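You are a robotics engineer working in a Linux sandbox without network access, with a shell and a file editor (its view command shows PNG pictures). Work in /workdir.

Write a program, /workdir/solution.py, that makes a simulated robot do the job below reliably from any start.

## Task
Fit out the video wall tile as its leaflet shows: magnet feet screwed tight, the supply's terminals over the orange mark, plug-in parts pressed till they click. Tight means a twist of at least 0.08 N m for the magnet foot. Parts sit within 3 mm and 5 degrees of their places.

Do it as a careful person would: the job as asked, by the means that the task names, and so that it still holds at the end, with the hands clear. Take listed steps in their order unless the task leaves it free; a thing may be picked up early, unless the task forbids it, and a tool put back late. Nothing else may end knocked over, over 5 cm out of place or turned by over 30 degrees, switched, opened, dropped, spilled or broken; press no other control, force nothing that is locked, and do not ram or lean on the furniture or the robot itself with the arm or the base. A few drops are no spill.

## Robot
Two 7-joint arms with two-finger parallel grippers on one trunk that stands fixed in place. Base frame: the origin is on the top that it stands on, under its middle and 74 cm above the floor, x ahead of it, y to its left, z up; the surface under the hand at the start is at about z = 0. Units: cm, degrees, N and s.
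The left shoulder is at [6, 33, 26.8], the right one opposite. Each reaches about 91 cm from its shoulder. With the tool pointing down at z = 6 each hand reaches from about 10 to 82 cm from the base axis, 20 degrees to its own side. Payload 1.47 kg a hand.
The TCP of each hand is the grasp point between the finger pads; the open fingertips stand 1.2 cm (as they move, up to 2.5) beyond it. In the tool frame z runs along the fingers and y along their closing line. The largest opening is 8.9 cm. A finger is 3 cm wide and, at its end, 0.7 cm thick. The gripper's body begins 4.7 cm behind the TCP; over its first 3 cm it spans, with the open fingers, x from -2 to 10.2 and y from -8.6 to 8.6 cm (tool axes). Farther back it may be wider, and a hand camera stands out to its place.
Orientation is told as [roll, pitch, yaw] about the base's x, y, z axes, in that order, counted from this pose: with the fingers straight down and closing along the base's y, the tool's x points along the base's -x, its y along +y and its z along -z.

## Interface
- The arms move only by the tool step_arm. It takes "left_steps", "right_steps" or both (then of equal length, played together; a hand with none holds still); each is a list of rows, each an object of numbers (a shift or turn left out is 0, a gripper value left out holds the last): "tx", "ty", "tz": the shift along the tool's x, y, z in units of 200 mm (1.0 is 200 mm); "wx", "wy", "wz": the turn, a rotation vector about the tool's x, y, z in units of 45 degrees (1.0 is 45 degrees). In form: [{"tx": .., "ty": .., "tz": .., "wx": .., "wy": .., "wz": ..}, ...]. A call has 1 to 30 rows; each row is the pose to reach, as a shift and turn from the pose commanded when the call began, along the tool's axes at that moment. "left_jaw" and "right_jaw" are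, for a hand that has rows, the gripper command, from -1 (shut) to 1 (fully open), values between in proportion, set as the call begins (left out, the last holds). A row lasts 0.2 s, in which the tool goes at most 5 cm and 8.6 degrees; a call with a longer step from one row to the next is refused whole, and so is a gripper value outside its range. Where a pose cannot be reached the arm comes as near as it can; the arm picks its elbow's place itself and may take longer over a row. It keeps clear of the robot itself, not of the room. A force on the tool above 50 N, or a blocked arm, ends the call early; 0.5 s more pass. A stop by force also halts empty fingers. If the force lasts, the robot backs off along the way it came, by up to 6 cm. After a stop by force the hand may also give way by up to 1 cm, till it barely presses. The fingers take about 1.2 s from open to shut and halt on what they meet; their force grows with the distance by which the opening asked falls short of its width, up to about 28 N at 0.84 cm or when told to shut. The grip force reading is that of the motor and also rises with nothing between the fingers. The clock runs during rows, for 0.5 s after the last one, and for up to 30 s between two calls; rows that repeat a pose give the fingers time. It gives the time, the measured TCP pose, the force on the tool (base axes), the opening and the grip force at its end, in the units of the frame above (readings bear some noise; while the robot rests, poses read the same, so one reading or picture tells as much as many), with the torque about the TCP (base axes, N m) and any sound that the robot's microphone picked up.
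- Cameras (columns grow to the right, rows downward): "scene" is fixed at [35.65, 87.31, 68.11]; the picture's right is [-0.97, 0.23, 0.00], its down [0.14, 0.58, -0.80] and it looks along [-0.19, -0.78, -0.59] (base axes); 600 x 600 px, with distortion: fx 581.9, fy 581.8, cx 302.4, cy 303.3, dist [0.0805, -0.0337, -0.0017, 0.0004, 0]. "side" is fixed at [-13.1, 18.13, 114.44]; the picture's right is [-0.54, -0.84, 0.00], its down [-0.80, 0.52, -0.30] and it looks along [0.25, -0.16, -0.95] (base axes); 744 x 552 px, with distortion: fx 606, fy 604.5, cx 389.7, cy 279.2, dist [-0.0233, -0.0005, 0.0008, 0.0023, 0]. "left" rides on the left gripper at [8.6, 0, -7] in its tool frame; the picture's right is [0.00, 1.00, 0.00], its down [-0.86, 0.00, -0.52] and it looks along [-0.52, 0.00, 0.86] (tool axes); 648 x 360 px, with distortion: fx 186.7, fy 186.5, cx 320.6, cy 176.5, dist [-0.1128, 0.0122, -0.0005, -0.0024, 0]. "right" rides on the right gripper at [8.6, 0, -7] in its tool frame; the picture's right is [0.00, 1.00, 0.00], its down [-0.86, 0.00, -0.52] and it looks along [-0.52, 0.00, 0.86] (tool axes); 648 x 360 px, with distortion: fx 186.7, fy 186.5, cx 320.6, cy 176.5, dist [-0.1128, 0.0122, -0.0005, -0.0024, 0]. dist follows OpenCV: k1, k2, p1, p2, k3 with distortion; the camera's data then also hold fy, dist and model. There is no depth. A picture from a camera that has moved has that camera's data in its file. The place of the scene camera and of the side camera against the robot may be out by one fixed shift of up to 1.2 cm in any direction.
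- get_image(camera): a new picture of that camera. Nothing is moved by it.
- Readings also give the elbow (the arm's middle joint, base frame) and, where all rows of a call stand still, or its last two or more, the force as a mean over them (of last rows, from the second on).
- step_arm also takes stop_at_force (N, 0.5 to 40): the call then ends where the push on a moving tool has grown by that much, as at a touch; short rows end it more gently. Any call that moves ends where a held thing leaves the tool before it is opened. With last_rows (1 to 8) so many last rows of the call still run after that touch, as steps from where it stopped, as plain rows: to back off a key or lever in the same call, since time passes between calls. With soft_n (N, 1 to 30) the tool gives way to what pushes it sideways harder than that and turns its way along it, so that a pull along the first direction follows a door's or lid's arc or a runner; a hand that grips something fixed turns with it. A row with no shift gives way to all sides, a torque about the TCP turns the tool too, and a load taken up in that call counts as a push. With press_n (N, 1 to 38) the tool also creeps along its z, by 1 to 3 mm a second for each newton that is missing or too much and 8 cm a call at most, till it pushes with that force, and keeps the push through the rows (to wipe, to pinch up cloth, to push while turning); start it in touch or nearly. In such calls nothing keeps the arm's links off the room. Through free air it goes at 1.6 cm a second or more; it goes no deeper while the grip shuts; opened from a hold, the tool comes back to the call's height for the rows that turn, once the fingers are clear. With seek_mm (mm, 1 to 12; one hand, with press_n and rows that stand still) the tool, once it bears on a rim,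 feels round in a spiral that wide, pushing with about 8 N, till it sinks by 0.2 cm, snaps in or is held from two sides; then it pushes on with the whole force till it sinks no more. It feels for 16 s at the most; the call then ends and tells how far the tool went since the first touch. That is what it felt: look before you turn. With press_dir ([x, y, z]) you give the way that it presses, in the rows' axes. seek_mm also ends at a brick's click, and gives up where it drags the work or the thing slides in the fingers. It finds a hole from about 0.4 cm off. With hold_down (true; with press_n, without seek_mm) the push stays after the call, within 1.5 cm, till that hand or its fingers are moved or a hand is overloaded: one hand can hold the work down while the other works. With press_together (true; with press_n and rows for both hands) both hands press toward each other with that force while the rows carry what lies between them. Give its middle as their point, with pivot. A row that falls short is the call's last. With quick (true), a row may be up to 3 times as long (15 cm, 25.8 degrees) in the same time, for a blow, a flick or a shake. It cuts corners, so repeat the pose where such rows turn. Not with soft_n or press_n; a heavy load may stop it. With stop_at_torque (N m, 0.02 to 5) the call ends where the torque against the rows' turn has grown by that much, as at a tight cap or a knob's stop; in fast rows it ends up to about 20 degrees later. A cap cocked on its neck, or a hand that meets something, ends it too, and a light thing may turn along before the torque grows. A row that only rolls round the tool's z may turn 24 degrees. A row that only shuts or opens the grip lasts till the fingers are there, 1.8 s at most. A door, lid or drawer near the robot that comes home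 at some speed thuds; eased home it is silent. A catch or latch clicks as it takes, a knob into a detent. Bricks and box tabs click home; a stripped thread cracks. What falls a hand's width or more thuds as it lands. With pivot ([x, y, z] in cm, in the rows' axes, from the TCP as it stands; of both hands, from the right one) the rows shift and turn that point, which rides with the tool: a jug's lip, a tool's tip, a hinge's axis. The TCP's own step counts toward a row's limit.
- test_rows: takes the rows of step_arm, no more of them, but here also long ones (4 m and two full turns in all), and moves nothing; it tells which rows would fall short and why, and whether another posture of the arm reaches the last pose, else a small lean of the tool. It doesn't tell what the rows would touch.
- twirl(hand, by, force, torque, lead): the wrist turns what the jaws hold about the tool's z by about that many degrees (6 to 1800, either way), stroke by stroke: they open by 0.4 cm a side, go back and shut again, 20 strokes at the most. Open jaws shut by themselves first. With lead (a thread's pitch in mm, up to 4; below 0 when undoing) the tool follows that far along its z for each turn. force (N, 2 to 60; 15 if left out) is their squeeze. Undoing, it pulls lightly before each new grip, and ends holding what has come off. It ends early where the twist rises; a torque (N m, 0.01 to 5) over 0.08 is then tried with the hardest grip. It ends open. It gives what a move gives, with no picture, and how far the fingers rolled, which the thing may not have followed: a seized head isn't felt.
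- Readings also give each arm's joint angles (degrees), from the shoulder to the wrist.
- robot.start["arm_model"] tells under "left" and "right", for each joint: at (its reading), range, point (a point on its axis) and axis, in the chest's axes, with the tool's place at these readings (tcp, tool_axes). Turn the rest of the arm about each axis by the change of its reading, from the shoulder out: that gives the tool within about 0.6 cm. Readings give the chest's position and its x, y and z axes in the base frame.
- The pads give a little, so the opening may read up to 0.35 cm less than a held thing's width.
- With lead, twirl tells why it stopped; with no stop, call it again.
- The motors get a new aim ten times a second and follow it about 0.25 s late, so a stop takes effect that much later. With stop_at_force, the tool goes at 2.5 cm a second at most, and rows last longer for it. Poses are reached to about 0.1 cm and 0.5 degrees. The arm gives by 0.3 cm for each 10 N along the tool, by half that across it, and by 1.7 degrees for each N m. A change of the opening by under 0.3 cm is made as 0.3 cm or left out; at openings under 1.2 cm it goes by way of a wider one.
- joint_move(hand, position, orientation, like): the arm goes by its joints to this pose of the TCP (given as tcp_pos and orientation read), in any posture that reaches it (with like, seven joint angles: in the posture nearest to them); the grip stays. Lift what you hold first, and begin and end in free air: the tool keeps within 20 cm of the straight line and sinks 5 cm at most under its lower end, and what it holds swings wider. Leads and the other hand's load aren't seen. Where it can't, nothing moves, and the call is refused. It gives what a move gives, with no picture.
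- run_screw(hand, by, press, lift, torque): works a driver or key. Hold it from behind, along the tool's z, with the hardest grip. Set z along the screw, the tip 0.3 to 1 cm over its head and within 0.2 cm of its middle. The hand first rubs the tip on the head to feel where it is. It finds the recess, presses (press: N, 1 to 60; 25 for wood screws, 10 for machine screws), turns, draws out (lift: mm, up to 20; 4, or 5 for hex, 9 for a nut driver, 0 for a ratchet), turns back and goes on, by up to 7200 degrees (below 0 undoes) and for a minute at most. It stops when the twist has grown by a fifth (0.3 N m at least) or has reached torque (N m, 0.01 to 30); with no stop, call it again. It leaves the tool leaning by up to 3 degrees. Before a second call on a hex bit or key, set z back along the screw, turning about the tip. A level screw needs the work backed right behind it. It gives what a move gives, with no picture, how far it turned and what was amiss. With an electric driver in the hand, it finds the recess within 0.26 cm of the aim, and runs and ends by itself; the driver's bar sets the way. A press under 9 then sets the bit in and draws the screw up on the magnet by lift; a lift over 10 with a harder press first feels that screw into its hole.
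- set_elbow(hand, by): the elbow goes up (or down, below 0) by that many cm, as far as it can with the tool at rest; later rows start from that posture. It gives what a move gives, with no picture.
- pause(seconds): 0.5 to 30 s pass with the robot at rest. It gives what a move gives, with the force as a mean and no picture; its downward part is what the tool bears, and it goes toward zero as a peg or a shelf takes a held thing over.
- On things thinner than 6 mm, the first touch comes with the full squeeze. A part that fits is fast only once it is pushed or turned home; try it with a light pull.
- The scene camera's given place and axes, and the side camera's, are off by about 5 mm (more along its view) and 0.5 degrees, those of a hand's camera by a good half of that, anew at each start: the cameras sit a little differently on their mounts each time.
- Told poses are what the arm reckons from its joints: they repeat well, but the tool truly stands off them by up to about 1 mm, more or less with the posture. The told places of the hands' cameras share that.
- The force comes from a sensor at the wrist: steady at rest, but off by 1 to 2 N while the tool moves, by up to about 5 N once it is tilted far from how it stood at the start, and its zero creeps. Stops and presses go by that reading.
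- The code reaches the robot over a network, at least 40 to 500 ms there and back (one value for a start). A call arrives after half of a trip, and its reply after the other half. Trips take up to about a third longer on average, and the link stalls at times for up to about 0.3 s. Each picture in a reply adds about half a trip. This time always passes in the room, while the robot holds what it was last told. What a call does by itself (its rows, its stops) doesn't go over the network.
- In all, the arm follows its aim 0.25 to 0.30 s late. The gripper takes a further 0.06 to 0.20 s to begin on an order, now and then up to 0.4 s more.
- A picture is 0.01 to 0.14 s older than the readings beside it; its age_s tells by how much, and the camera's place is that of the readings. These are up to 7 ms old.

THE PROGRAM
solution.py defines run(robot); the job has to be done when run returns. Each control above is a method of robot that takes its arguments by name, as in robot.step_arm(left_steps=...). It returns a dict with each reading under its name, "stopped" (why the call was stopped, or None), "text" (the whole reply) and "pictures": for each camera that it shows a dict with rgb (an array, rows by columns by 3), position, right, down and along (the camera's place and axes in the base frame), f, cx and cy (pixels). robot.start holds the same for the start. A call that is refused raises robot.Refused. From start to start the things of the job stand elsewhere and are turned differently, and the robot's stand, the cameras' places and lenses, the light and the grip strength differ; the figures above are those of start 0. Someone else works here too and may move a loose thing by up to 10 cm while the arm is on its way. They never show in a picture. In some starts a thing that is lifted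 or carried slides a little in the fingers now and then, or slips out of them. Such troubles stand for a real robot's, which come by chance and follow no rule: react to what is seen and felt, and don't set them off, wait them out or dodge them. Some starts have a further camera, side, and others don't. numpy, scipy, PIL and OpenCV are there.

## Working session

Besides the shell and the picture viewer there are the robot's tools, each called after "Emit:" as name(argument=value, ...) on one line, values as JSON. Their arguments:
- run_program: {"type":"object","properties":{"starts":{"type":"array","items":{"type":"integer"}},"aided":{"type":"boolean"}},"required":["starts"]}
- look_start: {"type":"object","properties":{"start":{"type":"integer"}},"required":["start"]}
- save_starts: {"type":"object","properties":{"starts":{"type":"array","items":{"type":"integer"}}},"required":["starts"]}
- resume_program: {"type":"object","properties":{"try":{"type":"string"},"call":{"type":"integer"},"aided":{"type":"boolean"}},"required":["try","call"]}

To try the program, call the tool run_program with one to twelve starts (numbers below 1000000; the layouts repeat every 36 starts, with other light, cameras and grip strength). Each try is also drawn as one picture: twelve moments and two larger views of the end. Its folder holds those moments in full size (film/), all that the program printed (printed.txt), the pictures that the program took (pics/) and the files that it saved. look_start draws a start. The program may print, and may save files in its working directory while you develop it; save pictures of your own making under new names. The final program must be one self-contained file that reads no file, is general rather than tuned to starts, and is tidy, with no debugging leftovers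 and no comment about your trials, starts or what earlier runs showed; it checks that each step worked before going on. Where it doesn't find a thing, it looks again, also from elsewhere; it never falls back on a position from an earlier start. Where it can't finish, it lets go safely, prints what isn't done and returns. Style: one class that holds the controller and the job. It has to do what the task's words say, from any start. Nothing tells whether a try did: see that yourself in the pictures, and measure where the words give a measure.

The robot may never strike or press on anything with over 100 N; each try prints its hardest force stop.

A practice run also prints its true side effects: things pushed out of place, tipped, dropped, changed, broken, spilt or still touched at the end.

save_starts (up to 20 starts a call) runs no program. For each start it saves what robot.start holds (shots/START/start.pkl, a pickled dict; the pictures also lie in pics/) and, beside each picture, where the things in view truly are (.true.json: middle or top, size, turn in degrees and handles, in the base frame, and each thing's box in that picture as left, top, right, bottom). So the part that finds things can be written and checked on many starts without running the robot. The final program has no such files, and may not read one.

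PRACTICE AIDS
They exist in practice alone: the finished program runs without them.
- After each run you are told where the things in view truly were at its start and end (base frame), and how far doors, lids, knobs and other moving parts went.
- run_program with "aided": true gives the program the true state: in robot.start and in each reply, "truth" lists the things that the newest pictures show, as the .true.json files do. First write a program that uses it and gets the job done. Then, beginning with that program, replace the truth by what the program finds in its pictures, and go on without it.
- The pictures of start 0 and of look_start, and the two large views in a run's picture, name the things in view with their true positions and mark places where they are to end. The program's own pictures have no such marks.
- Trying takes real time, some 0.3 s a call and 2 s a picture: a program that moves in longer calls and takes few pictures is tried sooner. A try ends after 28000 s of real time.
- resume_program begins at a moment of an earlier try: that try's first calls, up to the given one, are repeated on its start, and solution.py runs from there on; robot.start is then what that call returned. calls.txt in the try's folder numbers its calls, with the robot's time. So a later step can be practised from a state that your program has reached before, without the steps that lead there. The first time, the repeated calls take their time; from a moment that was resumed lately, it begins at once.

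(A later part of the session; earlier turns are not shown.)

```bash
cd /workdir && cat src/a_head.py src/b_vision.py src/c_things.py
```

```text
"""Fits out the video wall tile in the order of its leaflet.

Units are cm, degrees and N. Poses are 4 x 4 matrices in the robot's base frame.
"""
import itertools
from types import SimpleNamespace as Record

import cv2
import numpy as np
from scipy import ndimage
from scipy.sparse import csgraph
from scipy.spatial.transform import Rotation

HANDS = ("right", "left")
OTHER = {"left": "right", "right": "left"}
OPEN = 8.88
DOWN = np.diag([-1.0, 1.0, -1.0])
# How much wider than a part the jaws open, as far as there is room.
PLAY = (1.5, 0.9, 0.36)

# Capsules of the right arm at zero joint angles, from its shoulder: link, two ends, radius.
LINKS = (
    (0, (0, 0, -26.5), (0, 0, -12), 6.1), (1, (0, 0, -8), (0, 0, 0), 4.8), (1, (0, 3, 0), (0, 5, 0), 4.8),
    (2, (0, 9, 0), (0, 9, 9), 4.6), (2, (0, 5, 11), (0, 0, 11), 4.6), (2, (0, 0, 15), (0, 0, 19), 4.6),
    (3, (2, 0, 23), (5.2, 0, 29.3), 4.5), (4, (5.2, -5, 29.3), (5.2, -9, 29.3), 4.5),
    (4, (2.5, -9, 33), (-2.5, -8, 39), 4.2), (4, (-2.5, -3, 39), (-2.5, 0, 40), 4.2),
    (5, (-2.5, 0, 44), (-2.5, 0, 49), 4.1), (5, (-2.5, -3, 53), (-2.5, -6.5, 59), 2.8),
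    (5, (-2.5, -5, 63.5), (-2.5, 1.5, 63.5), 4.0), (6, (-6, 1, 63.5), (-10.1, 0, 63), 4.0),
    (6, (-10.1, 0, 66.5), (-10.1, 0, 70.5), 4.0))
# Spheres of the gripper's body and camera in the tool frame.
HAND_BODY = np.array(
    [(0, y, -7.2, 2.7) for y in (-2.8, 0, 2.8)] + [(0, y, z, 3.7) for y in (-1.8, 1.8) for z in (-11, -14)]
    + [(-4, 0, -10.8, 2.5), (9.2, 0, -8.2, 2.1), (6.6, 0, -10.8, 1.2), (0, 4.6, -17, 1.6), (0, -4.6, -17, 1.6)])
# Spheres of the trunk, and of the plugs at the feet of the arms.
TRUNK = np.array([(0, 0, 2, 5.2), (0, 0, 6, 4.6), (5.2, 1.2, 9.5, 3), (5.2, -1.2, 9.5, 3), (-6, 0, 9, 4.2)]
                 + [(-0.19 * z + 2, 0, z, 2.8) for z in range(12, 92, 4)] + [(-2, y, 2, 3.6) for y in (-34, 32)])


def rot(axis, degrees):
    """Rotation matrix about 'x', 'y', 'z' or a vector."""
    vector = np.eye(3)["xyz".index(axis)] if isinstance(axis, str) else unit(axis)
    return Rotation.from_rotvec(vector * np.radians(degrees)).as_matrix()


def unit(vector):
    vector = np.asarray(vector, float)
    return vector / np.maximum(np.linalg.norm(vector, axis=-1, keepdims=True), 1e-12)


def pose(place=(0, 0, 0), turn=None):
    matrix = np.eye(4)
    matrix[:3, 3] = place
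    if turn is not None:
        matrix[:3, :3] = turn
    return matrix


def flat(x, y, z, yaw):
    return pose((x, y, z), rot("z", yaw))


def axes(x, z):
    """Rotation matrix with the given x and z axes."""
    return np.column_stack([unit(x), np.cross(unit(z), unit(x)), unit(z)])


def inv(matrix):
    return pose(-matrix[:3, 3] @ matrix[:3, :3], matrix[:3, :3].T)


def carry(matrix, points):
    return np.asarray(points, float) @ matrix[:3, :3].T + matrix[:3, 3]


def twist(step):
    """Pose from a shift and a rotation vector in radians."""
    return pose(step[:3], Rotation.from_rotvec(step[3:]).as_matrix())


def gap(first, second):
    """Distance and angle between two poses."""
    cosine = (np.trace(first[:3, :3].T @ second[:3, :3]) - 1) / 2
    return np.linalg.norm(first[:3, 3] - second[:3, 3]), np.degrees(np.arccos(np.clip(cosine, -1, 1)))


def heading(vector):
    return np.degrees(np.arctan2(vector[1], vector[0]))


def tip_depth(width):
    """How far the fingertips stand beyond the TCP at an opening."""
    return 2.54 - 0.0235 * (width - 1.5) ** 2


def finger_spheres(width):
    tip, inner = tip_depth(width), width / 2
    one = [(x, inner + 0.35, tip - 0.3, 0.36) for x in np.linspace(-1.2, 1.2, 6)]
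    one += [(x, inner + 0.62, tip - z, 0.68) for x in (-0.95, 0, 0.95) for z in (1.35, 2.3, 3.3)]
    one += [(x, inner + 0.8, tip - 4.7, 0.95) for x in (-0.6, 0.6)]
    one += [(0, inner + 2.4, tip - 5.8, 1.2), (0, min(inner + 4.2, 7.6), tip - 7.4, 1.2)]
    return np.vstack([one, np.array(one) * (1, -1, 1, 1)])


def block(frame, low, high):
    """An obstacle: the box between two corners of a frame."""
    low, high = np.array(low, float), np.array(high, float)
    return inv(frame @ pose((low + high) / 2)), np.abs(high - low) / 2


def box_distances(points, blocks):
    """Signed distance of each point to the nearest block."""
    flat_points = points.reshape(-1, 3)
    nearest = np.full(len(flat_points), 99.0)
    for to_box, half in blocks:
        beyond = np.abs(carry(to_box, flat_points)) - half
        inside = np.minimum(np.maximum(np.maximum(beyond[:, 0], beyond[:, 1]), beyond[:, 2]), 0)
        np.maximum(beyond, 0, out=beyond)
        np.minimum(nearest, np.sqrt(np.einsum("ij,ij->i", beyond, beyond)) + inside, out=nearest)
    return nearest.reshape(points.shape[:-1])


def sphere_gaps(centres, radii, others, other_radii):
    """Smallest gap between two sets of spheres, for each of n postures."""
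    square = ((centres ** 2).sum(-1)[..., None] + (others ** 2).sum(-1)[..., None, :]
              - 2 * centres @ np.swapaxes(others, -1, -2))
    return (np.sqrt(np.maximum(square, 0)) - radii[:, None] - other_radii).min(axis=(-1, -2))



# ---------------------------------------------------------------------- shapes and how they look

def tone(rgb):
    """Two hue values that shade hardly changes, and brightness."""
    red, green, blue = np.moveaxis(np.asarray(rgb, np.float32), -1, 0)
    total = red + green + blue + 30
    return np.stack([3 * (red - green) / total, 1.5 * (red + green - 2 * blue) / total, np.sqrt(total / 400)], -1)


def is_table(tones):
    return (tones[..., 0] < -0.18) & (tones[..., 0] > -0.6) & (tones[..., 1] > -0.4) & (tones[..., 1] < 0.05)


PALETTE = dict(table=(100, 150, 148), white=(190, 192, 186), silver=(152, 157, 152), grey=(105, 105, 108),
               steel=(80, 104, 104), dark=(68, 69, 69), black=(35, 36, 36), red=(186, 70, 64), orange=(210, 125, 62),
               yellow=(205, 168, 57), gold=(148, 128, 62), blue=(60, 100, 165), green=(45, 77, 56))
TONES = {name: tone(rgb) for name, rgb in PALETTE.items()}
LEVEL = 1.2


def prisms(colour, outline, low, high, taper, at):
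    """Convex solids: an outline drawn up from low to high at each of some places."""
    return [(colour, np.c_[outline + place, np.full(len(outline), low)],
             np.c_[outline * taper + place, np.full(len(outline), high)]) for place in np.reshape(at, (-1, 2))]


def slab(colour, half_x, half_y, low, high, at=(0, 0)):
    return prisms(colour, np.array([(1, 1), (-1, 1), (-1, -1), (1, -1)]) * (half_x, half_y), low, high, 1, at)


def drum(colour, radius, low, high, at=(0, 0), taper=1.0):
    angles = np.linspace(0, 2 * np.pi, 24 if radius > 0.5 else 12, endpoint=False)
    return prisms(colour, np.c_[np.cos(angles), np.sin(angles)] * radius * 1.005, low, high, taper, at)


def mirrored(x, y):
    return sorted({(x, y), (-x, y), (x, -y), (-x, -y)})


def both(x, y):
    return (x, y), (x, -y)


def shape(*groups, spacing=0.3):
    """Faces and edge samples of a thing made of convex solids. Solids without a colour only hide others."""
    solids = [solid for group in groups for solid in group]
    normals, offsets, starts, samples = [], [], [], []
    for index, (colour, lower, upper) in enumerate(solids):
        first, count = len(normals), len(lower)
        sides = unit(np.cross(np.roll(lower, -1, 0) - lower, upper - lower))
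        normals += [*sides, (0, 0, -1), (0, 0, 1)]
        offsets += [*(sides * lower).sum(1), -lower[0, 2], upper[0, 2]]
        starts.append(first)
        for side in range(count if colour else 0):
            for start, end, face in ((lower[side], lower[(side + 1) % count], count),
                                     (upper[side], upper[(side + 1) % count], count + 1),
                                     (lower[side], upper[side], (side - 1) % count)):
                pieces = int(np.ceil(np.linalg.norm(end - start) / spacing - 0.2))
                samples += [(*(start + (end - start) * (piece + 0.5) / pieces), *(end - start) / pieces,
                             index, first + side, first + face) for piece in range(pieces)]
    samples, corners = np.reshape(samples, (-1, 9)), np.vstack([np.vstack(solid[1:]) for solid in solids])
    return Record(normals=np.float32(normals), offsets=np.float32(offsets), starts=starts, corners=corners,
                  points=samples[:, :3], tangents=samples[:, 3:6], owners=samples[:, 6].astype(int),
                  faces=samples[:, 7:].astype(int), middle=(corners.min(0) + corners.max(0)) / 2,
                  radius=np.linalg.norm(np.ptp(corners, axis=0)) / 2,
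                  boxes=[(lower.min(0), upper.max(0)) for _, lower, upper in solids if upper[0, 2] > lower[0, 2] + 0.05],
                  tones=np.array([TONES.get(solid[0], (np.nan,) * 3) for solid in solids] + [(np.nan,) * 3]))


def around(body, point, radius):
    """A body of whose outlines only those near a point count."""
    near = np.linalg.norm(body.points - point, axis=1) < radius
    return Record(**{**vars(body), **{name: getattr(body, name)[near] for name in ("points", "tangents", "owners", "faces")}})


def cast(body, eye, points):
    """The first solid on each ray from the eye through a point (or -1), and how far along it is met (point = 1)."""
    room = body.offsets - body.normals @ np.float32(eye)
    slope = np.float32(points - eye) @ body.normals.T
    slope[slope == 0] = 1e-9
    meets = room / slope
    enters = np.maximum.reduceat(np.where(slope < 0, meets, -np.inf), body.starts, axis=1)
    leaves = np.minimum.reduceat(np.where(slope > 0, meets, np.inf), body.starts, axis=1)
    enters[(enters > leaves) | (leaves < 0)] = np.inf
    depth = enters.min(axis=1)
    return np.where(np.isfinite(depth), enters.argmin(axis=1), -1), depth


def gripper_shape(width):
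    """What hides things from the hand's own camera, in the tool frame."""
    tip, inner = tip_depth(width), width / 2
    return shape(slab(None, 1.55, 0.4, tip - 4, tip - 0.05, both(0, inner + 0.38)),
                 slab(None, 1.5, 0.4, tip - 4.4, tip - 0.7, both(0, inner + 1.05)),
                 slab(None, 1.8, 3.3, -7, tip - 3.7, both(0, inner + 3.4)), slab(None, 2.7, 5.6, -14, -4.4))


def top_view(body, rest, scale, margin):
    """A body from above, in a square picture: its tones, where it lies, and where it or a margin round it lies."""
    reach = int((np.linalg.norm(carry(rest, body.corners)[:, :2], axis=1).max() + margin) * scale) + 1
    fine = (np.arange(3 * (2 * reach + 1)) - 3 * reach - 1) / (3 * scale)
    points = np.stack([*np.meshgrid(fine, fine), np.zeros((len(fine),) * 2)], -1)
    hit = np.array([cast(body, carry(inv(rest), (0, 0, 300)), carry(inv(rest), row))[0] for row in points])
    counts = (ndimage.distance_transform_edt(hit < 0) <= 3 * scale * margin) & ((hit < 0) | (body.tones[hit, 2] > 0))
    layers = np.dstack([np.nan_to_num(body.tones[hit]), body.tones[hit, 2] > 0, counts])
    return cv2.resize(np.float32(layers), (2 * reach + 1,) * 2, interpolation=cv2.INTER_AREA)


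# ---------------------------------------------------------------------- pictures

def project(view, points):
    """Pixels of base-frame points."""
    local = (points - view.camera[:3, 3]) @ view.camera[:3, :3]
    x, y = np.moveaxis(local[..., :2] / np.maximum(local[..., 2:], 0.01), -1, 0).clip(-4, 4)
    k1, k2, p1, p2, k3 = view.lens
    square = x * x + y * y
    gain = 1 + square * (k1 + square * (k2 + square * k3))
    return np.stack([x * gain + 2 * p1 * x * y + p2 * (square + 2 * x * x),
                     y * gain + p1 * (square + 2 * y * y) + 2 * p2 * x * y], -1) * view.focal + view.centre


def sample(image, pixels):
    pixels = np.float32(pixels)
    return cv2.remap(image, pixels[..., 0], pixels[..., 1], cv2.INTER_LINEAR, borderMode=cv2.BORDER_REPLICATE)


def visible(view, points):
    """Which points lie in the picture with no part of the robot or the leaflet before them."""
    pixels = project(view, points)
    shown = ((pixels > 5) & (pixels < view.size - 6)).all(-1)
    eye = view.camera[:3, 3]
    for body, place in view.screens:
        shown[shown] = cast(body, carry(inv(place), eye), carry(inv(place), points[shown]))[1] > 0.98
    sight, to_balls = np.float32(points[shown] - eye), np.float32(view.balls[:, :3] - eye)
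    along = unit(sight).astype(np.float32) @ to_balls.T
    shown[shown] = ~(((to_balls ** 2).sum(1) - along ** 2 < view.balls[:, 3] ** 2) & (along > 0)
                     & (along < np.linalg.norm(sight, axis=1)[:, None])).any(1)
    return shown


def find_edges(view, body, place, reach):
    """Looks for the body's outlines in a picture, up to reach pixels to either side of where they should be."""
    eye = carry(inv(place), view.camera[:3, 3])
    normals = body.normals[body.faces]
    facing = (normals * (body.points - eye)[:, None]).sum(-1) < 0
    kept = np.flatnonzero(facing[:, 0] != facing[:, 1])
    kept = kept[visible(view, carry(place, body.points[kept]))]
    points, tangents = body.points[kept], body.tangents[kept]
    outward = unit(np.cross(tangents, points - eye)) * np.linalg.norm(points - eye, axis=1)[:, None] / view.focal[0]
    outward *= np.sign((outward * normals[kept].sum(1)).sum(1))[:, None]
    inner, outer = cast(body, eye, points - outward)[0], cast(body, eye, points + outward)[0]
    clear = (inner == body.owners[kept]) & (body.tones[inner] != body.tones[outer]).any(1)
    clear &= (outer < 0) | np.isfinite(body.tones[outer, 0])
    if clear.sum() < 4:
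        return None
    points, tangents, outward, inner, outer = (values[clear] for values in (points, tangents, outward, inner, outer))
    pixels = project(view, carry(place, points))
    along = (project(view, carry(place, points + 0.1 * tangents)) - pixels) * 10
    across = unit(along[:, ::-1] * (1, -1))
    across *= np.sign((across * (project(view, carry(place, points + outward)) - pixels)).sum(1))[:, None]
    steps = np.arange(-reach - 1.25, reach + 1.3, 0.5)
    profile = np.mean([sample(view.tones, (pixels + shift * along)[:, None] + across[:, None] * steps[:, None])
                       for shift in (-0.33, 0, 0.33)], axis=0)
    behind = sample(view.tones, (pixels + across * (reach + 1.5))[:, None])[:, 0]
    contrast = body.tones[inner] - np.where(outer[:, None] < 0, behind, body.tones[outer])
    slope = ((profile[:, :-3] - profile[:, 3:]) * unit(contrast)[:, None]).sum(-1)
    steps = steps[:-3] + 0.75
    best = (slope * (1 - 0.3 * (steps / reach) ** 2))[:, 1:-1].argmax(1) + 1
    before, peak, after = (slope[np.arange(len(best)), best + shift] for shift in (-1, 0, 1))
    offset = steps[best] + np.clip(0.25 * (before - after) / np.minimum(before - 2 * peak + after, -1e-6), -0.5, 0.5)
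    return Record(view=view, points=points, across=across, goal=(pixels * across).sum(1) + offset, offset=offset,
                  length=np.minimum(np.linalg.norm(along, axis=1), 5), owners=inner,
                  trust=np.clip((peak - 0.02) / 0.08, 0, 1) * (np.maximum(before, after) < 1.1 * peak))


def align(body, place, views, freedom, turned=np.eye(3), reaches=(4, 3, 2, 1.5)):
< truncated lines 305-369 >
...e, cv2.BORDER_CONSTANT), (patch.expected, cv2.BORDER_REPLICATE)))
    mixed, energy = np.dstack([change, -(change * expected).sum(-1)]), (change ** 2).sum(-1)
    zoom = (eye[2] - LEVEL) / (eye[2] - rest.height)
    turned = np.array([cv2.warpAffine(rest.picture, cv2.getRotationMatrix2D((pad, pad), -yaw, zoom),
                                      rest.picture.shape[:2]) for yaw in rest.yaws])
    contrast = (turned[..., :3] ** 2).sum() / len(turned) + cv2.matchTemplate(
        np.dstack([expected, (expected ** 2).sum(-1)]),
        (turned[..., :4] * turned[..., 3:4]).mean(0) * np.float32([-2, -2, -2, 1]), cv2.TM_CCORR)
    overlaps = [cv2.matchTemplate(mixed, layers[..., :4].copy(), cv2.TM_CCORR) for layers in turned]
    scores = [2 * overlap / (cv2.matchTemplate(energy + 0.004, layers[..., 4].copy(), cv2.TM_CCORR) + contrast)
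              for overlap, layers in zip(overlaps, turned)]
    best, finds = np.max(scores, axis=0), []
    for row, column in np.argwhere((best == ndimage.maximum_filter(best, pad)) & (best > least)):
        turn = np.argmax([score[row, column] for score in scores])
        ground = patch.surface[row * 5 // rest.scale, column * 5 // rest.scale]
        point = np.r_[patch.corner + (np.array([column, row]) + 0.5) / rest.scale, LEVEL]
        point += (eye - point) * (ground + rest.height - LEVEL) / (eye[2] - LEVEL)
        finds.append(Record(kind=rest.kind, rest=rest, body=rest.body, view=patch.view, score=best[row, column],
                            gain=(2 * overlaps[turn] - contrast)[row, column] / rest.scale ** 2,
                            place=flat(*point[:2], ground, rest.yaws[turn]) @ rest.pose))
    return sorted(finds, key=lambda find: -find.score)


def middle(thing):
    return carry(thing.place, thing.body.middle)


def blocks_of(things):
    return [block(thing.place, *box) for thing in things for box in thing.body.boxes]


def likeness(view, body, place, known):
    """How well a picture shows the body at a place, and not round it: 1 at best, 0 if it is hidden."""
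    eye, centre = view.camera[:3, 3], carry(place, body.middle)
    facing = axes(np.cross(view.camera[:3, 1], centre - eye), centre - eye)
    steps = np.linspace(-1, 1, int(np.clip(14 * body.radius, 36, 64))) * (body.radius + 0.7)
    grid = centre + np.stack(np.meshgrid(steps, steps), -1) @ facing[:, :2].T
    points = grid.reshape(-1, 3)
    hit, depth = cast(body, carry(inv(place), eye), carry(inv(place), points))
    shown = visible(view, eye + (points - eye) * np.minimum(depth, 1)[:, None])
    away, nearest = ndimage.distance_transform_edt((hit < 0).reshape(grid.shape[:2]), steps[1] - steps[0],
                                                   return_indices=True)
    wanted = body.tones[hit.reshape(away.shape)[tuple(nearest)].ravel()]
    shown &= wanted[:, 2] > 0
    inside, around = shown & (hit >= 0), shown & (away.ravel() > 0.15) & (away.ravel() < 0.8)
    if inside.sum() < 0.35 * (hit >= 0).sum() or around.sum() < 10:
        return 0.0
    seen, ground = sample(view.tones, project(view, grid)).reshape(-1, 3), backdrop(eye, known, points)[0]
    ground += np.median((seen - ground)[around], axis=0)
    seen, wanted = seen - ground, wanted - ground
    contrast = (wanted ** 2).sum(1)
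    agreement = np.maximum(2 * (seen * wanted).sum(1) / ((seen ** 2).sum(1) + contrast + 1e-3), 0)
    weight = contrast / (contrast + 0.03) + 1e-6
    return float(np.average(agreement[inside], weights=weight[inside])
                 * (1 - np.average(agreement[around] ** 2, weights=weight[around])))


# ---------------------------------------------------------------------- the things of the job

def resting(body, turn=np.eye(3), period=360):
    """A way to rest on level ground, and how that looks from above. The look repeats after period degrees."""
    corners = body.corners @ turn.T
    low, high = corners.min(0), corners.max(0)
    bulk = turn @ np.mean(max(body.boxes, key=lambda box: np.prod(box[1] - box[0])), axis=0)
    place = pose((*-bulk[:2], -low[2]), turn)
    length = np.linalg.norm((high - low)[:2])
    scale = int(np.clip(round(18 / length), 2, 4))
    return Record(body=body, pose=place, period=period, scale=scale, height=0.8 * (high - low)[2], kind=None,
                  picture=top_view(body, place, scale, 0.6), yaws=np.arange(0, period or 1, 10 if length > 9 else 15 if length > 4 else 30))


def grasps(use, width, tips, along=(0, 0, -1), closing=(0, 1, 0)):
    """Tool poses in a part's frame, with the camera to either side.

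    The fingertips stand at one of the points tips, and the fingers point along a direction. use says what the
    grasp is good for: to fit the part, to give it to the other hand, or only to move it.
    """
    turn = axes(np.cross(closing, along), along)
    return [Record(use=use, width=width, cost=0.5 * (rank > 0),
                   pose=pose(tip, turn @ rot("z", flip)) @ pose((0, 0, -tip_depth(width))))
            for rank, tip in enumerate(np.reshape(tips, (-1, 3))) for flip in (0, 180)]


def awkward(grasp):
    """Other forms of a grasp for tight places: with an end of the fingertips, and leaning about that end."""
    to_tips = pose((0, 0, tip_depth(grasp.width)))
    return [Record(use="move", width=grasp.width, cost=grasp.cost + 0.5, pose=grasp.pose @ to_tips @ pose((-0.45 * side, 0, 0))
                   @ pose(turn=rot("y", side * lean)) @ pose((1.5 * side, 0, 0)) @ inv(to_tips))
            for side in (-1, 1) for lean in (0, 15, 30, 45)]


def kind(name, rests, seats=(), holds=(), rim=0.8, joint="plugged", fallen=()):
    """A kind of thing. The first rest is the one in which it is fitted; fallen ones are looked for after a fall.

    Seats are in the tile's frame and lie rim below the top of their sockets.
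    """
    body, period = rests[0].body, rests[0].period
    low, high = body.corners.min(0), body.corners.max(0)
    half = (high - low) / 2
    radius = max(half[2], 0.9)
    spread = [np.linspace(-1, 1, int(np.ceil(side / radius))) * max(side - 0.7 * radius, 0) for side in half[:2]]
    made = Record(name=name, rests=rests, fallen=list(fallen), body=body, rim=rim, joint=joint,
                  seats=[flat(*seat) for seat in seats],
                  grasps=list(holds) + [other for grasp in holds if grasp.use == "move" for other in awkward(grasp)],
                  turns=np.array([flat(0, 0, 0, yaw) for yaw in range(0, 360, period or 15)]),
                  balls=np.array([(x, y, half[2], 1.2 * radius) for x, y in itertools.product(*spread)]))
    for rest in rests + made.fallen:
        rest.kind = made
    return made


# Where a hand waits before it closes in on a part: on the table, and in the other hand.
HOVER = pose((0, 0, -6))
STAND_OFF = (pose((-4, 0, -6)), pose((0.5, 0, -2.5)))
# Spots round the tile, in its frame, from which the whole table is seen.
SPOTS = ((-25, -36), (-2, -36), (21, -36), (-25, -12), (-25, 12), (-25, 36), (-2, 36), (21, 36))
MOUNT = pose((8.6, 0, -7), axes((0, 1, 0), (-0.5175, 0, 0.8557)))
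OPEN_PADS = shape(slab("black", 1.45, 0.375, -2.95, 1.06, both(0, 4.845)),
                  slab(None, 1.55, 0.4, -3.2, 0.5, both(0, 5.5)), slab(None, 1.7, 3.2, -7, -2.5, both(0, 7.7)))

# The tile's frame lies on the table under its middle; x runs from the power sockets to the pins' sockets.
TILE = shape(
    slab("grey", 12.2, 12.2, 0, 2.4),
    slab("grey", 1, 1, 2.4, 3.4, mirrored(10.1, 10.1)), drum("black", 0.21, 3.4, 3.41, mirrored(10.1, 10.1)),
    slab("yellow", 0.92, 0.92, 2.4, 3.4, both(10.6, 5.2)), drum("black", 0.32, 3.4, 3.41, both(10.6, 5.2)),
    slab("grey", 1, 1, 2.4, 3.4, both(7, 4.4)), slab("black", 0.51, 0.51, 3.4, 3.41, both(6.97, 4.39)),
    slab("white", 2.12, 5.24, 2.98, 2.99, (1.4, 0)), slab("black", 1.61, 0.2, 2.99, 3, both(1.4, 4)),
    slab("grey", 1.8, 0.9, 2.4, 3.4, both(0, 10.15)), slab("black", 1.25, 0.51, 3.4, 3.41, both(0, 10.15)),
    slab("grey", 2.45, 0.2, 2.4, 3.6, both(1.4, 5.8)), slab("grey", 2.6, 0.15, 2.4, 3.4, both(-5.2, 7.25)),
    slab("grey", 0.15, 1.85, 2.4, 3.4, both(-2.8, 5.35) + both(-7.6, 5.35)),
    slab("orange", 1.93, 0.63, 2.4, 2.43, (-5.2, -6.1)), slab("blue", 1.52, 1.52, 2.4, 3.4, (-10.2, 4.6)),
    slab("white", 1.52, 1.52, 3.39, 3.4, (-10.2, -4.6)), drum("dark", 0.91, 3.4, 3.41, (-10.2, -4.6)),
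    slab(None, 0.2, 12.5, 0, 3, mirrored(12.3, 0)), slab(None, 12.5, 0.2, 0, 3, mirrored(0, 12.3)),
    slab(None, 13.3, 13.3, 0, 0.8), spacing=0.4)
TILE_REST = resting(TILE)
FIXTURE = shape(slab("silver", 13.3, 13.3, 0, 0.8), slab("grey", 0.2, 12.5, 0, 3, mirrored(12.3, 0)),
                slab("grey", 12.5, 0.2, 0, 3, mirrored(0, 12.3)), slab("silver", 0.45, 1.95, 0, 2.8, mirrored(13, 10.5)),
                slab("silver", 1.95, 0.45, 0, 2.8, mirrored(10.5, 13)), spacing=9)
# The leaflet leans away from the tile; its frame lies in the middle of its lower edge, with z up along its face.
LEAFLET = shape(slab("white", 0.15, 21, 0, 30.5, (0.15, 0)), spacing=1.0)
LEAFLET_STAND = shape(slab("silver", 9.6, 21, 0, 0.2, (9.7, 0)), spacing=9)
LEAFLET_LEAN = pose((0, 0, 0.1), rot("y", 30))
HOLDERS = (
    kind("magnet holder", [resting(shape(
        slab("white", 4.87, 8.08, 0, 1.3), drum("dark", 0.3, 1.3, 1.31, mirrored(2.7, 5.57) + mirrored(2.7, 0))), period=180)]),
    kind("lock holder", [resting(shape(
        slab("white", 5.85, 6.85, 0, 1.3), slab("grey", 1.25, 0.5, 1.3, 1.31, both(-2.58, 3.28)),
        slab("grey", 0.5, 0.5, 1.3, 1.31, both(3.56, 4.4))))]))

# A part's frame lies under its middle as it is fitted, with x along its length.
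SIDE, OVER = rot("x", 90), rot("x", 180)
X, Y, Z = np.eye(3)
FOOT = shape(drum("dark", 0.2, 0, 0.7), drum("steel", 0.98, 0.7, 2.28), drum("silver", 0.98, 2.28, 2.29),
             drum("dark", 0.68, 2.29, 2.3))
LYING_FOOT = shape(drum("dark", 0.2, 0, 0.7), drum("silver", 0.98, 0.7, 2.29), drum("black", 0.68, 2.29, 2.3))
BOARD = shape(slab("green", 5.4, 2.3, 0.6, 0.8), slab("dark", 3.3, 1.74, 0.8, 1.3),
              slab("black", 2.44, 0.17, 1.3, 1.31, both(0, 1.19)), slab("silver", 0.7, 1.74, 0.8, 1.7, mirrored(4.55, 0)),
              slab("gold", 0.15, 1.5, 0, 0.6, mirrored(4, 0)))
CARD = shape(slab("blue", 3.4, 1.8, 0.52, 0.7), slab("silver", 1.55, 1.5, 0.7, 1.53),
             slab("dark", 0.53, 0.66, 0.7, 0.8, mirrored(2.48, 0)), slab("gold", 2.3, 0.12, 0, 0.52, both(0, 1.19)))
COVER = shape(slab("yellow", 6.45, 2.9, 0, 3))
SUPPLY = shape(slab("steel", 7, 2.2, 0, 2.44), slab("silver", 7, 2.2, 2.44, 2.45),
               slab("orange", 0.72, 2.05, 2.45, 2.9, (6.28, 0)))
INLET, OUTLET = (shape(drum(colour, 0.85, 0, 0.8), drum(colour, 1.3, 0.8, 2.78), drum("dark", 0.9, 2.78, 2.79),
                       drum(colour, 0.5, 2.79, 2.8)) for colour in ("blue", "white"))
LOCK = shape(slab("red", 2.65, 0.8, 0.8, 2.08), slab("silver", 1.22, 0.48, 0, 0.8))
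PIN = shape(drum("gold", 0.27, 0, 0.8), drum("gold", 0.62, 0.8, 2.1), drum("gold", 0.62, 2.1, 2.9, taper=0.42))
HANDLE = shape(slab("orange", 5.05, 0.7, 2.85, 4.17), slab("orange", 0.62, 0.68, 0.8, 2.85, mirrored(4.43, 0)),
               slab("silver", 0.48, 0.48, 0, 0.8, mirrored(4.4, 0)))


def along_length(height, offset):
    return [(x, 0, height) for x in dict.fromkeys((0, offset, -offset))]


def from_above(width, height, slide=0.0, end=0.0):
    """The grasps of an upright part: in its middle or a little to either side, and to move it, at its ends too."""
    return grasps("fit", width, along_length(height, slide)) + grasps("move", width, along_length(height, end))


def from_below(width, height, x=0.0, closing=Y):
    """The grasps of a part that lies upside down; they leave its top to the other hand."""
    return grasps("give", width, along_length(height, x)[-2:], Z, closing)


def plug(name, body, y):
    return kind(name, [resting(body, period=0)], [(-10.2, y, 2.6, 0)],
                from_above(2.6, 1.2) + from_below(1.7, 0.65) + grasps("give", 1.7, (0, -0.8, -0.85), -Y, X)
                + grasps("move", 2.6, (0, -0.9, 1.8), -Y, X), fallen=[resting(body, SIDE), resting(body, OVER, 0)])


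# The parts in the leaflet's order.
PARTS = (
    kind("magnet foot", [resting(FOOT, period=0), resting(LYING_FOOT, SIDE)],
         [(*place, 2.7, 0) for place in mirrored(10.1, 10.1)],
         from_above(1.96, 1.1) + from_below(0.4, 0.58) + grasps("give", 1.96, (0, -0.7, -0.35), -Y, X)
         + grasps("move", 1.96, (0, -0.7, 1.5), -Y, X) + grasps("move", 2.3, (0, -0.7, 1.15), -Y, Z)
         + grasps("move", 1.96, (0, 0, 1.9), Z), 0.7, "screwed", [resting(LYING_FOOT, OVER, 0)]),
    kind("hub board", [resting(BOARD, period=180)], [(1.4, 0, 2.47, 90)],
         from_above(4.6, 0.25, 1.5, 3.8) + grasps("move", 3.48, along_length(0.95, 4.55)[1:]) + from_below(4.6, 1.3, 3.6), 0.52, fallen=[resting(BOARD, OVER, 180)]),
    kind("receiving card", [resting(CARD, period=180)], [(1.4, 0, 3.25, 90)],
         from_above(3.0, 0.82) + grasps("move", 6.8, (0, 0, 0.2), -Z, X) + from_below(6.8, 1.2, closing=X)
         + grasps("move", 3.6, (0, 0, 1.2), Z), 0.53, fallen=[resting(CARD, OVER, 180)]),
    kind("hub cover", [resting(COVER, period=180)], [(1.4, 0, 2.4, 90)],
         from_above(5.8, 1.3, 1.5, 3.8) + from_below(5.8, 1.7, 3.8)
         + grasps("give", 3.0, [(x, 0, 1.5) for x in (-5.2, 5.2)], -Y, Z), 1.2, "laid",
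         [resting(COVER, OVER, 180), resting(COVER, SIDE, 180)]),
    kind("power supply", [resting(SUPPLY)], [(-5.2, 0, 2.4, -90)],
         from_above(4.4, 1.2, 1.2, 3.5) + from_below(4.4, 1.7, 3.5)
         + [grasp for side in (-Y, Y) for grasp in grasps("give", 2.45, [(x, 0, 1.22) for x in (-3.5, 3.5)], side, Z)],
         1.0, "laid", [resting(SUPPLY, turn) for turn in (OVER, SIDE, SIDE.T)]),
    plug("power inlet", INLET, 4.6),
    plug("power outlet", OUTLET, -4.6),
    kind("side lock", [resting(LOCK, period=180), resting(LOCK, SIDE)], [(0, side * 10.15, 2.6, 0) for side in (-1, 1)],
         from_above(1.6, 1.0) + from_below(5.3, 1.7, closing=X)
         + grasps("give", 5.3, [(0, -0.55, 0.5), (0, -0.55, 1.4)], -Y, X) + grasps("move", 5.3, (0, -0.55, 1.4), -Y, X)
         + grasps("move", 2.08, (0, -0.55, 1.04), -Y, Z) + grasps("move", 1.6, (0, 0, 1.7), Z),
         fallen=[resting(LOCK, OVER, 180)]),
    kind("locating pin", [resting(PIN, period=0), resting(PIN, SIDE)], [(10.6, side * 5.2, 2.6, 0) for side in (-1, 1)],
         from_above(1.24, 1.0) + grasps("give", 0.54, (0, -0.42, -0.87), -Y, X)
         + grasps("move", 1.24, (0, -0.42, 1.45), -Y, X) + grasps("move", 2.9, (0, -0.42, 1.45), -Y, Z)),
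    kind("carrying handle", [resting(HANDLE, period=180), resting(HANDLE, SIDE)], [(6.97, 0, 2.6, 90)],
         from_above(1.4, 2.7) + from_below(1.36, 2.4, 4.43)
         + grasps("give", 1.24, [(x, -0.48, 1.1) for x in (-4.43, 4.43)], -Y, X)
         + grasps("move", 1.32, [(x, -0.48, 3.51) for x in (0, -2, 2)], -Y, Z)
         + grasps("move", 1.24, [(x, -0.48, 1.1) for x in (-4.43, 4.43)], -Y, X), fallen=[resting(HANDLE, OVER, 180)]))
```

```bash
cd /workdir && sed -n 172,250p src/b_vision.py
```

```text
    return Record(view=view, points=points, across=across, goal=(pixels * across).sum(1) + offset, offset=offset,
                  length=np.minimum(np.linalg.norm(along, axis=1), 5), owners=inner,
                  trust=np.clip((peak - 0.02) / 0.08, 0, 1) * (np.maximum(before, after) < 1.1 * peak))


def align(body, place, views, freedom, turned=np.eye(3), reaches=(4, 3, 2, 1.5)):
    """Moves a body till its outlines lie on the pictures' edges.

    freedom says how far it may shift along and turn about the axes `turned`. Returns the pose and the
    share of the outline that was found.
    """
    frame = pose(carry(place, body.middle), turned)
    scale = np.r_[freedom[:3], np.radians(freedom[3:])]
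    amount, support = np.zeros(6), 0.0

    def moved(by):
        return frame @ twist(by * scale) @ inv(frame) @ place

    def misses(by):
        now = moved(by)
        return np.concatenate([(project(edge.view, carry(now, edge.points)) * edge.across).sum(1) - edge.goal
                               for edge in edges])

    for reach in reaches:
        edges = [edge for edge in (find_edges(view, body, moved(amount), reach) for view in views) if edge]
        if not edges:
            return place, 0.0
        trust, length = (np.concatenate([getattr(edge, name) for edge in edges]) for name in ("trust", "length"))
        miss = misses(amount)
        jacobian = np.column_stack([(misses(amount + nudge) - miss) / 0.01 for nudge in 0.01 * np.eye(6)])
        for spread in (0.6 * reach, 0.4 * reach, 0.3 * reach, 0.3 * reach):
            weighted = jacobian.T * trust * length / (1 + (miss / spread) ** 2)
            change = -np.linalg.solve(weighted @ jacobian + np.eye(6), weighted @ miss + amount)
            amount, miss = amount + change, miss + jacobian @ change
        support = float(np.average(trust * (np.abs(miss) < 1), weights=length))
    return moved(amount), support


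def backdrop(eye, known, points):
    """The tones that the table and the known things would show through some points, and how high they lie."""
    tones, depth = np.tile(TONES["table"], (len(points), 1)), np.full(len(points), np.inf)
    rays = unit(points - eye)
    for thing in known:
        near = np.flatnonzero(np.linalg.norm(np.cross(rays, middle(thing) - eye), axis=1) < thing.body.radius)
        hit, met = cast(thing.body, carry(inv(thing.place), eye), carry(inv(thing.place), points[near]))
        front = (met < depth[near]) & (thing.body.tones[hit, 2] > 0)
        tones[near[front]], depth[near[front]] = thing.body.tones[hit[front]], met[front]
    return tones, np.where(np.isfinite(depth), eye[2] + (points[:, 2] - eye[2]) * np.minimum(depth, 9), 0)


def scan(view, known, centre, size, within=None):
    """A level square of a picture: how it differs from what the table and the known things alone would show."""
    eye, corner = view.camera[:3, 3], np.array(centre[:2]) - size / 2
    steps = (np.arange(5 * size) + 0.5) / 5
    points = np.stack([*np.meshgrid(corner[0] + steps, corner[1] + steps), np.full((5 * size,) * 2, LEVEL)], -1)
    coarse = points[2::5, 2::5].reshape(-1, 3)
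    distance = np.linalg.norm(coarse - eye, axis=1)
    shown = (((eye[2] - LEVEL) / distance) ** 3 > 0.25) & visible(view, coarse) & (within is None or within(coarse))
    shown = cv2.resize(np.float32(shown).reshape(size, size), (5 * size,) * 2) > 0.7
    expected, surface = backdrop(eye, known, points.reshape(-1, 3))
    expected = cv2.GaussianBlur(expected.reshape(points.shape), (0, 0), 0.8)
    return Record(view=view, corner=corner, size=size, expected=expected, surface=surface.reshape(shown.shape),
                  change=(sample(view.tones, project(view, points)) - expected) * shown[..., None])


def search(patch, rest, least):
    """Places in a scan that look like a thing at rest, each with a score and with how much of the scan it explains."""
    eye, pad = patch.view.camera[:3, 3], len(rest.picture) // 2
    change, expected = (cv2.copyMakeBorder(
        cv2.resize(layer, (patch.size * rest.scale,) * 2, interpolation=cv2.INTER_AREA), *[pad] * 4, border)
        for layer, border in ((patch.change, cv2.BORDER_CONSTANT), (patch.expected, cv2.BORDER_REPLICATE)))
    mixed, energy = np.dstack([change, -(change * expected).sum(-1)]), (change ** 2).sum(-1)
    zoom = (eye[2] - LEVEL) / (eye[2] - rest.height)
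    turned = np.array([cv2.warpAffine(rest.picture, cv2.getRotationMatrix2D((pad, pad), -yaw, zoom),
                                      rest.picture.shape[:2]) for yaw in rest.yaws])
    contrast = (turned[..., :3] ** 2).sum() / len(turned) + cv2.matchTemplate(
        np.dstack([expected, (expected ** 2).sum(-1)]),
        (turned[..., :4] * turned[..., 3:4]).mean(0) * np.float32([-2, -2, -2, 1]), cv2.TM_CCORR)
    overlaps = [cv2.matchTemplate(mixed, layers[..., :4].copy(), cv2.TM_CCORR) for layers in turned]
```

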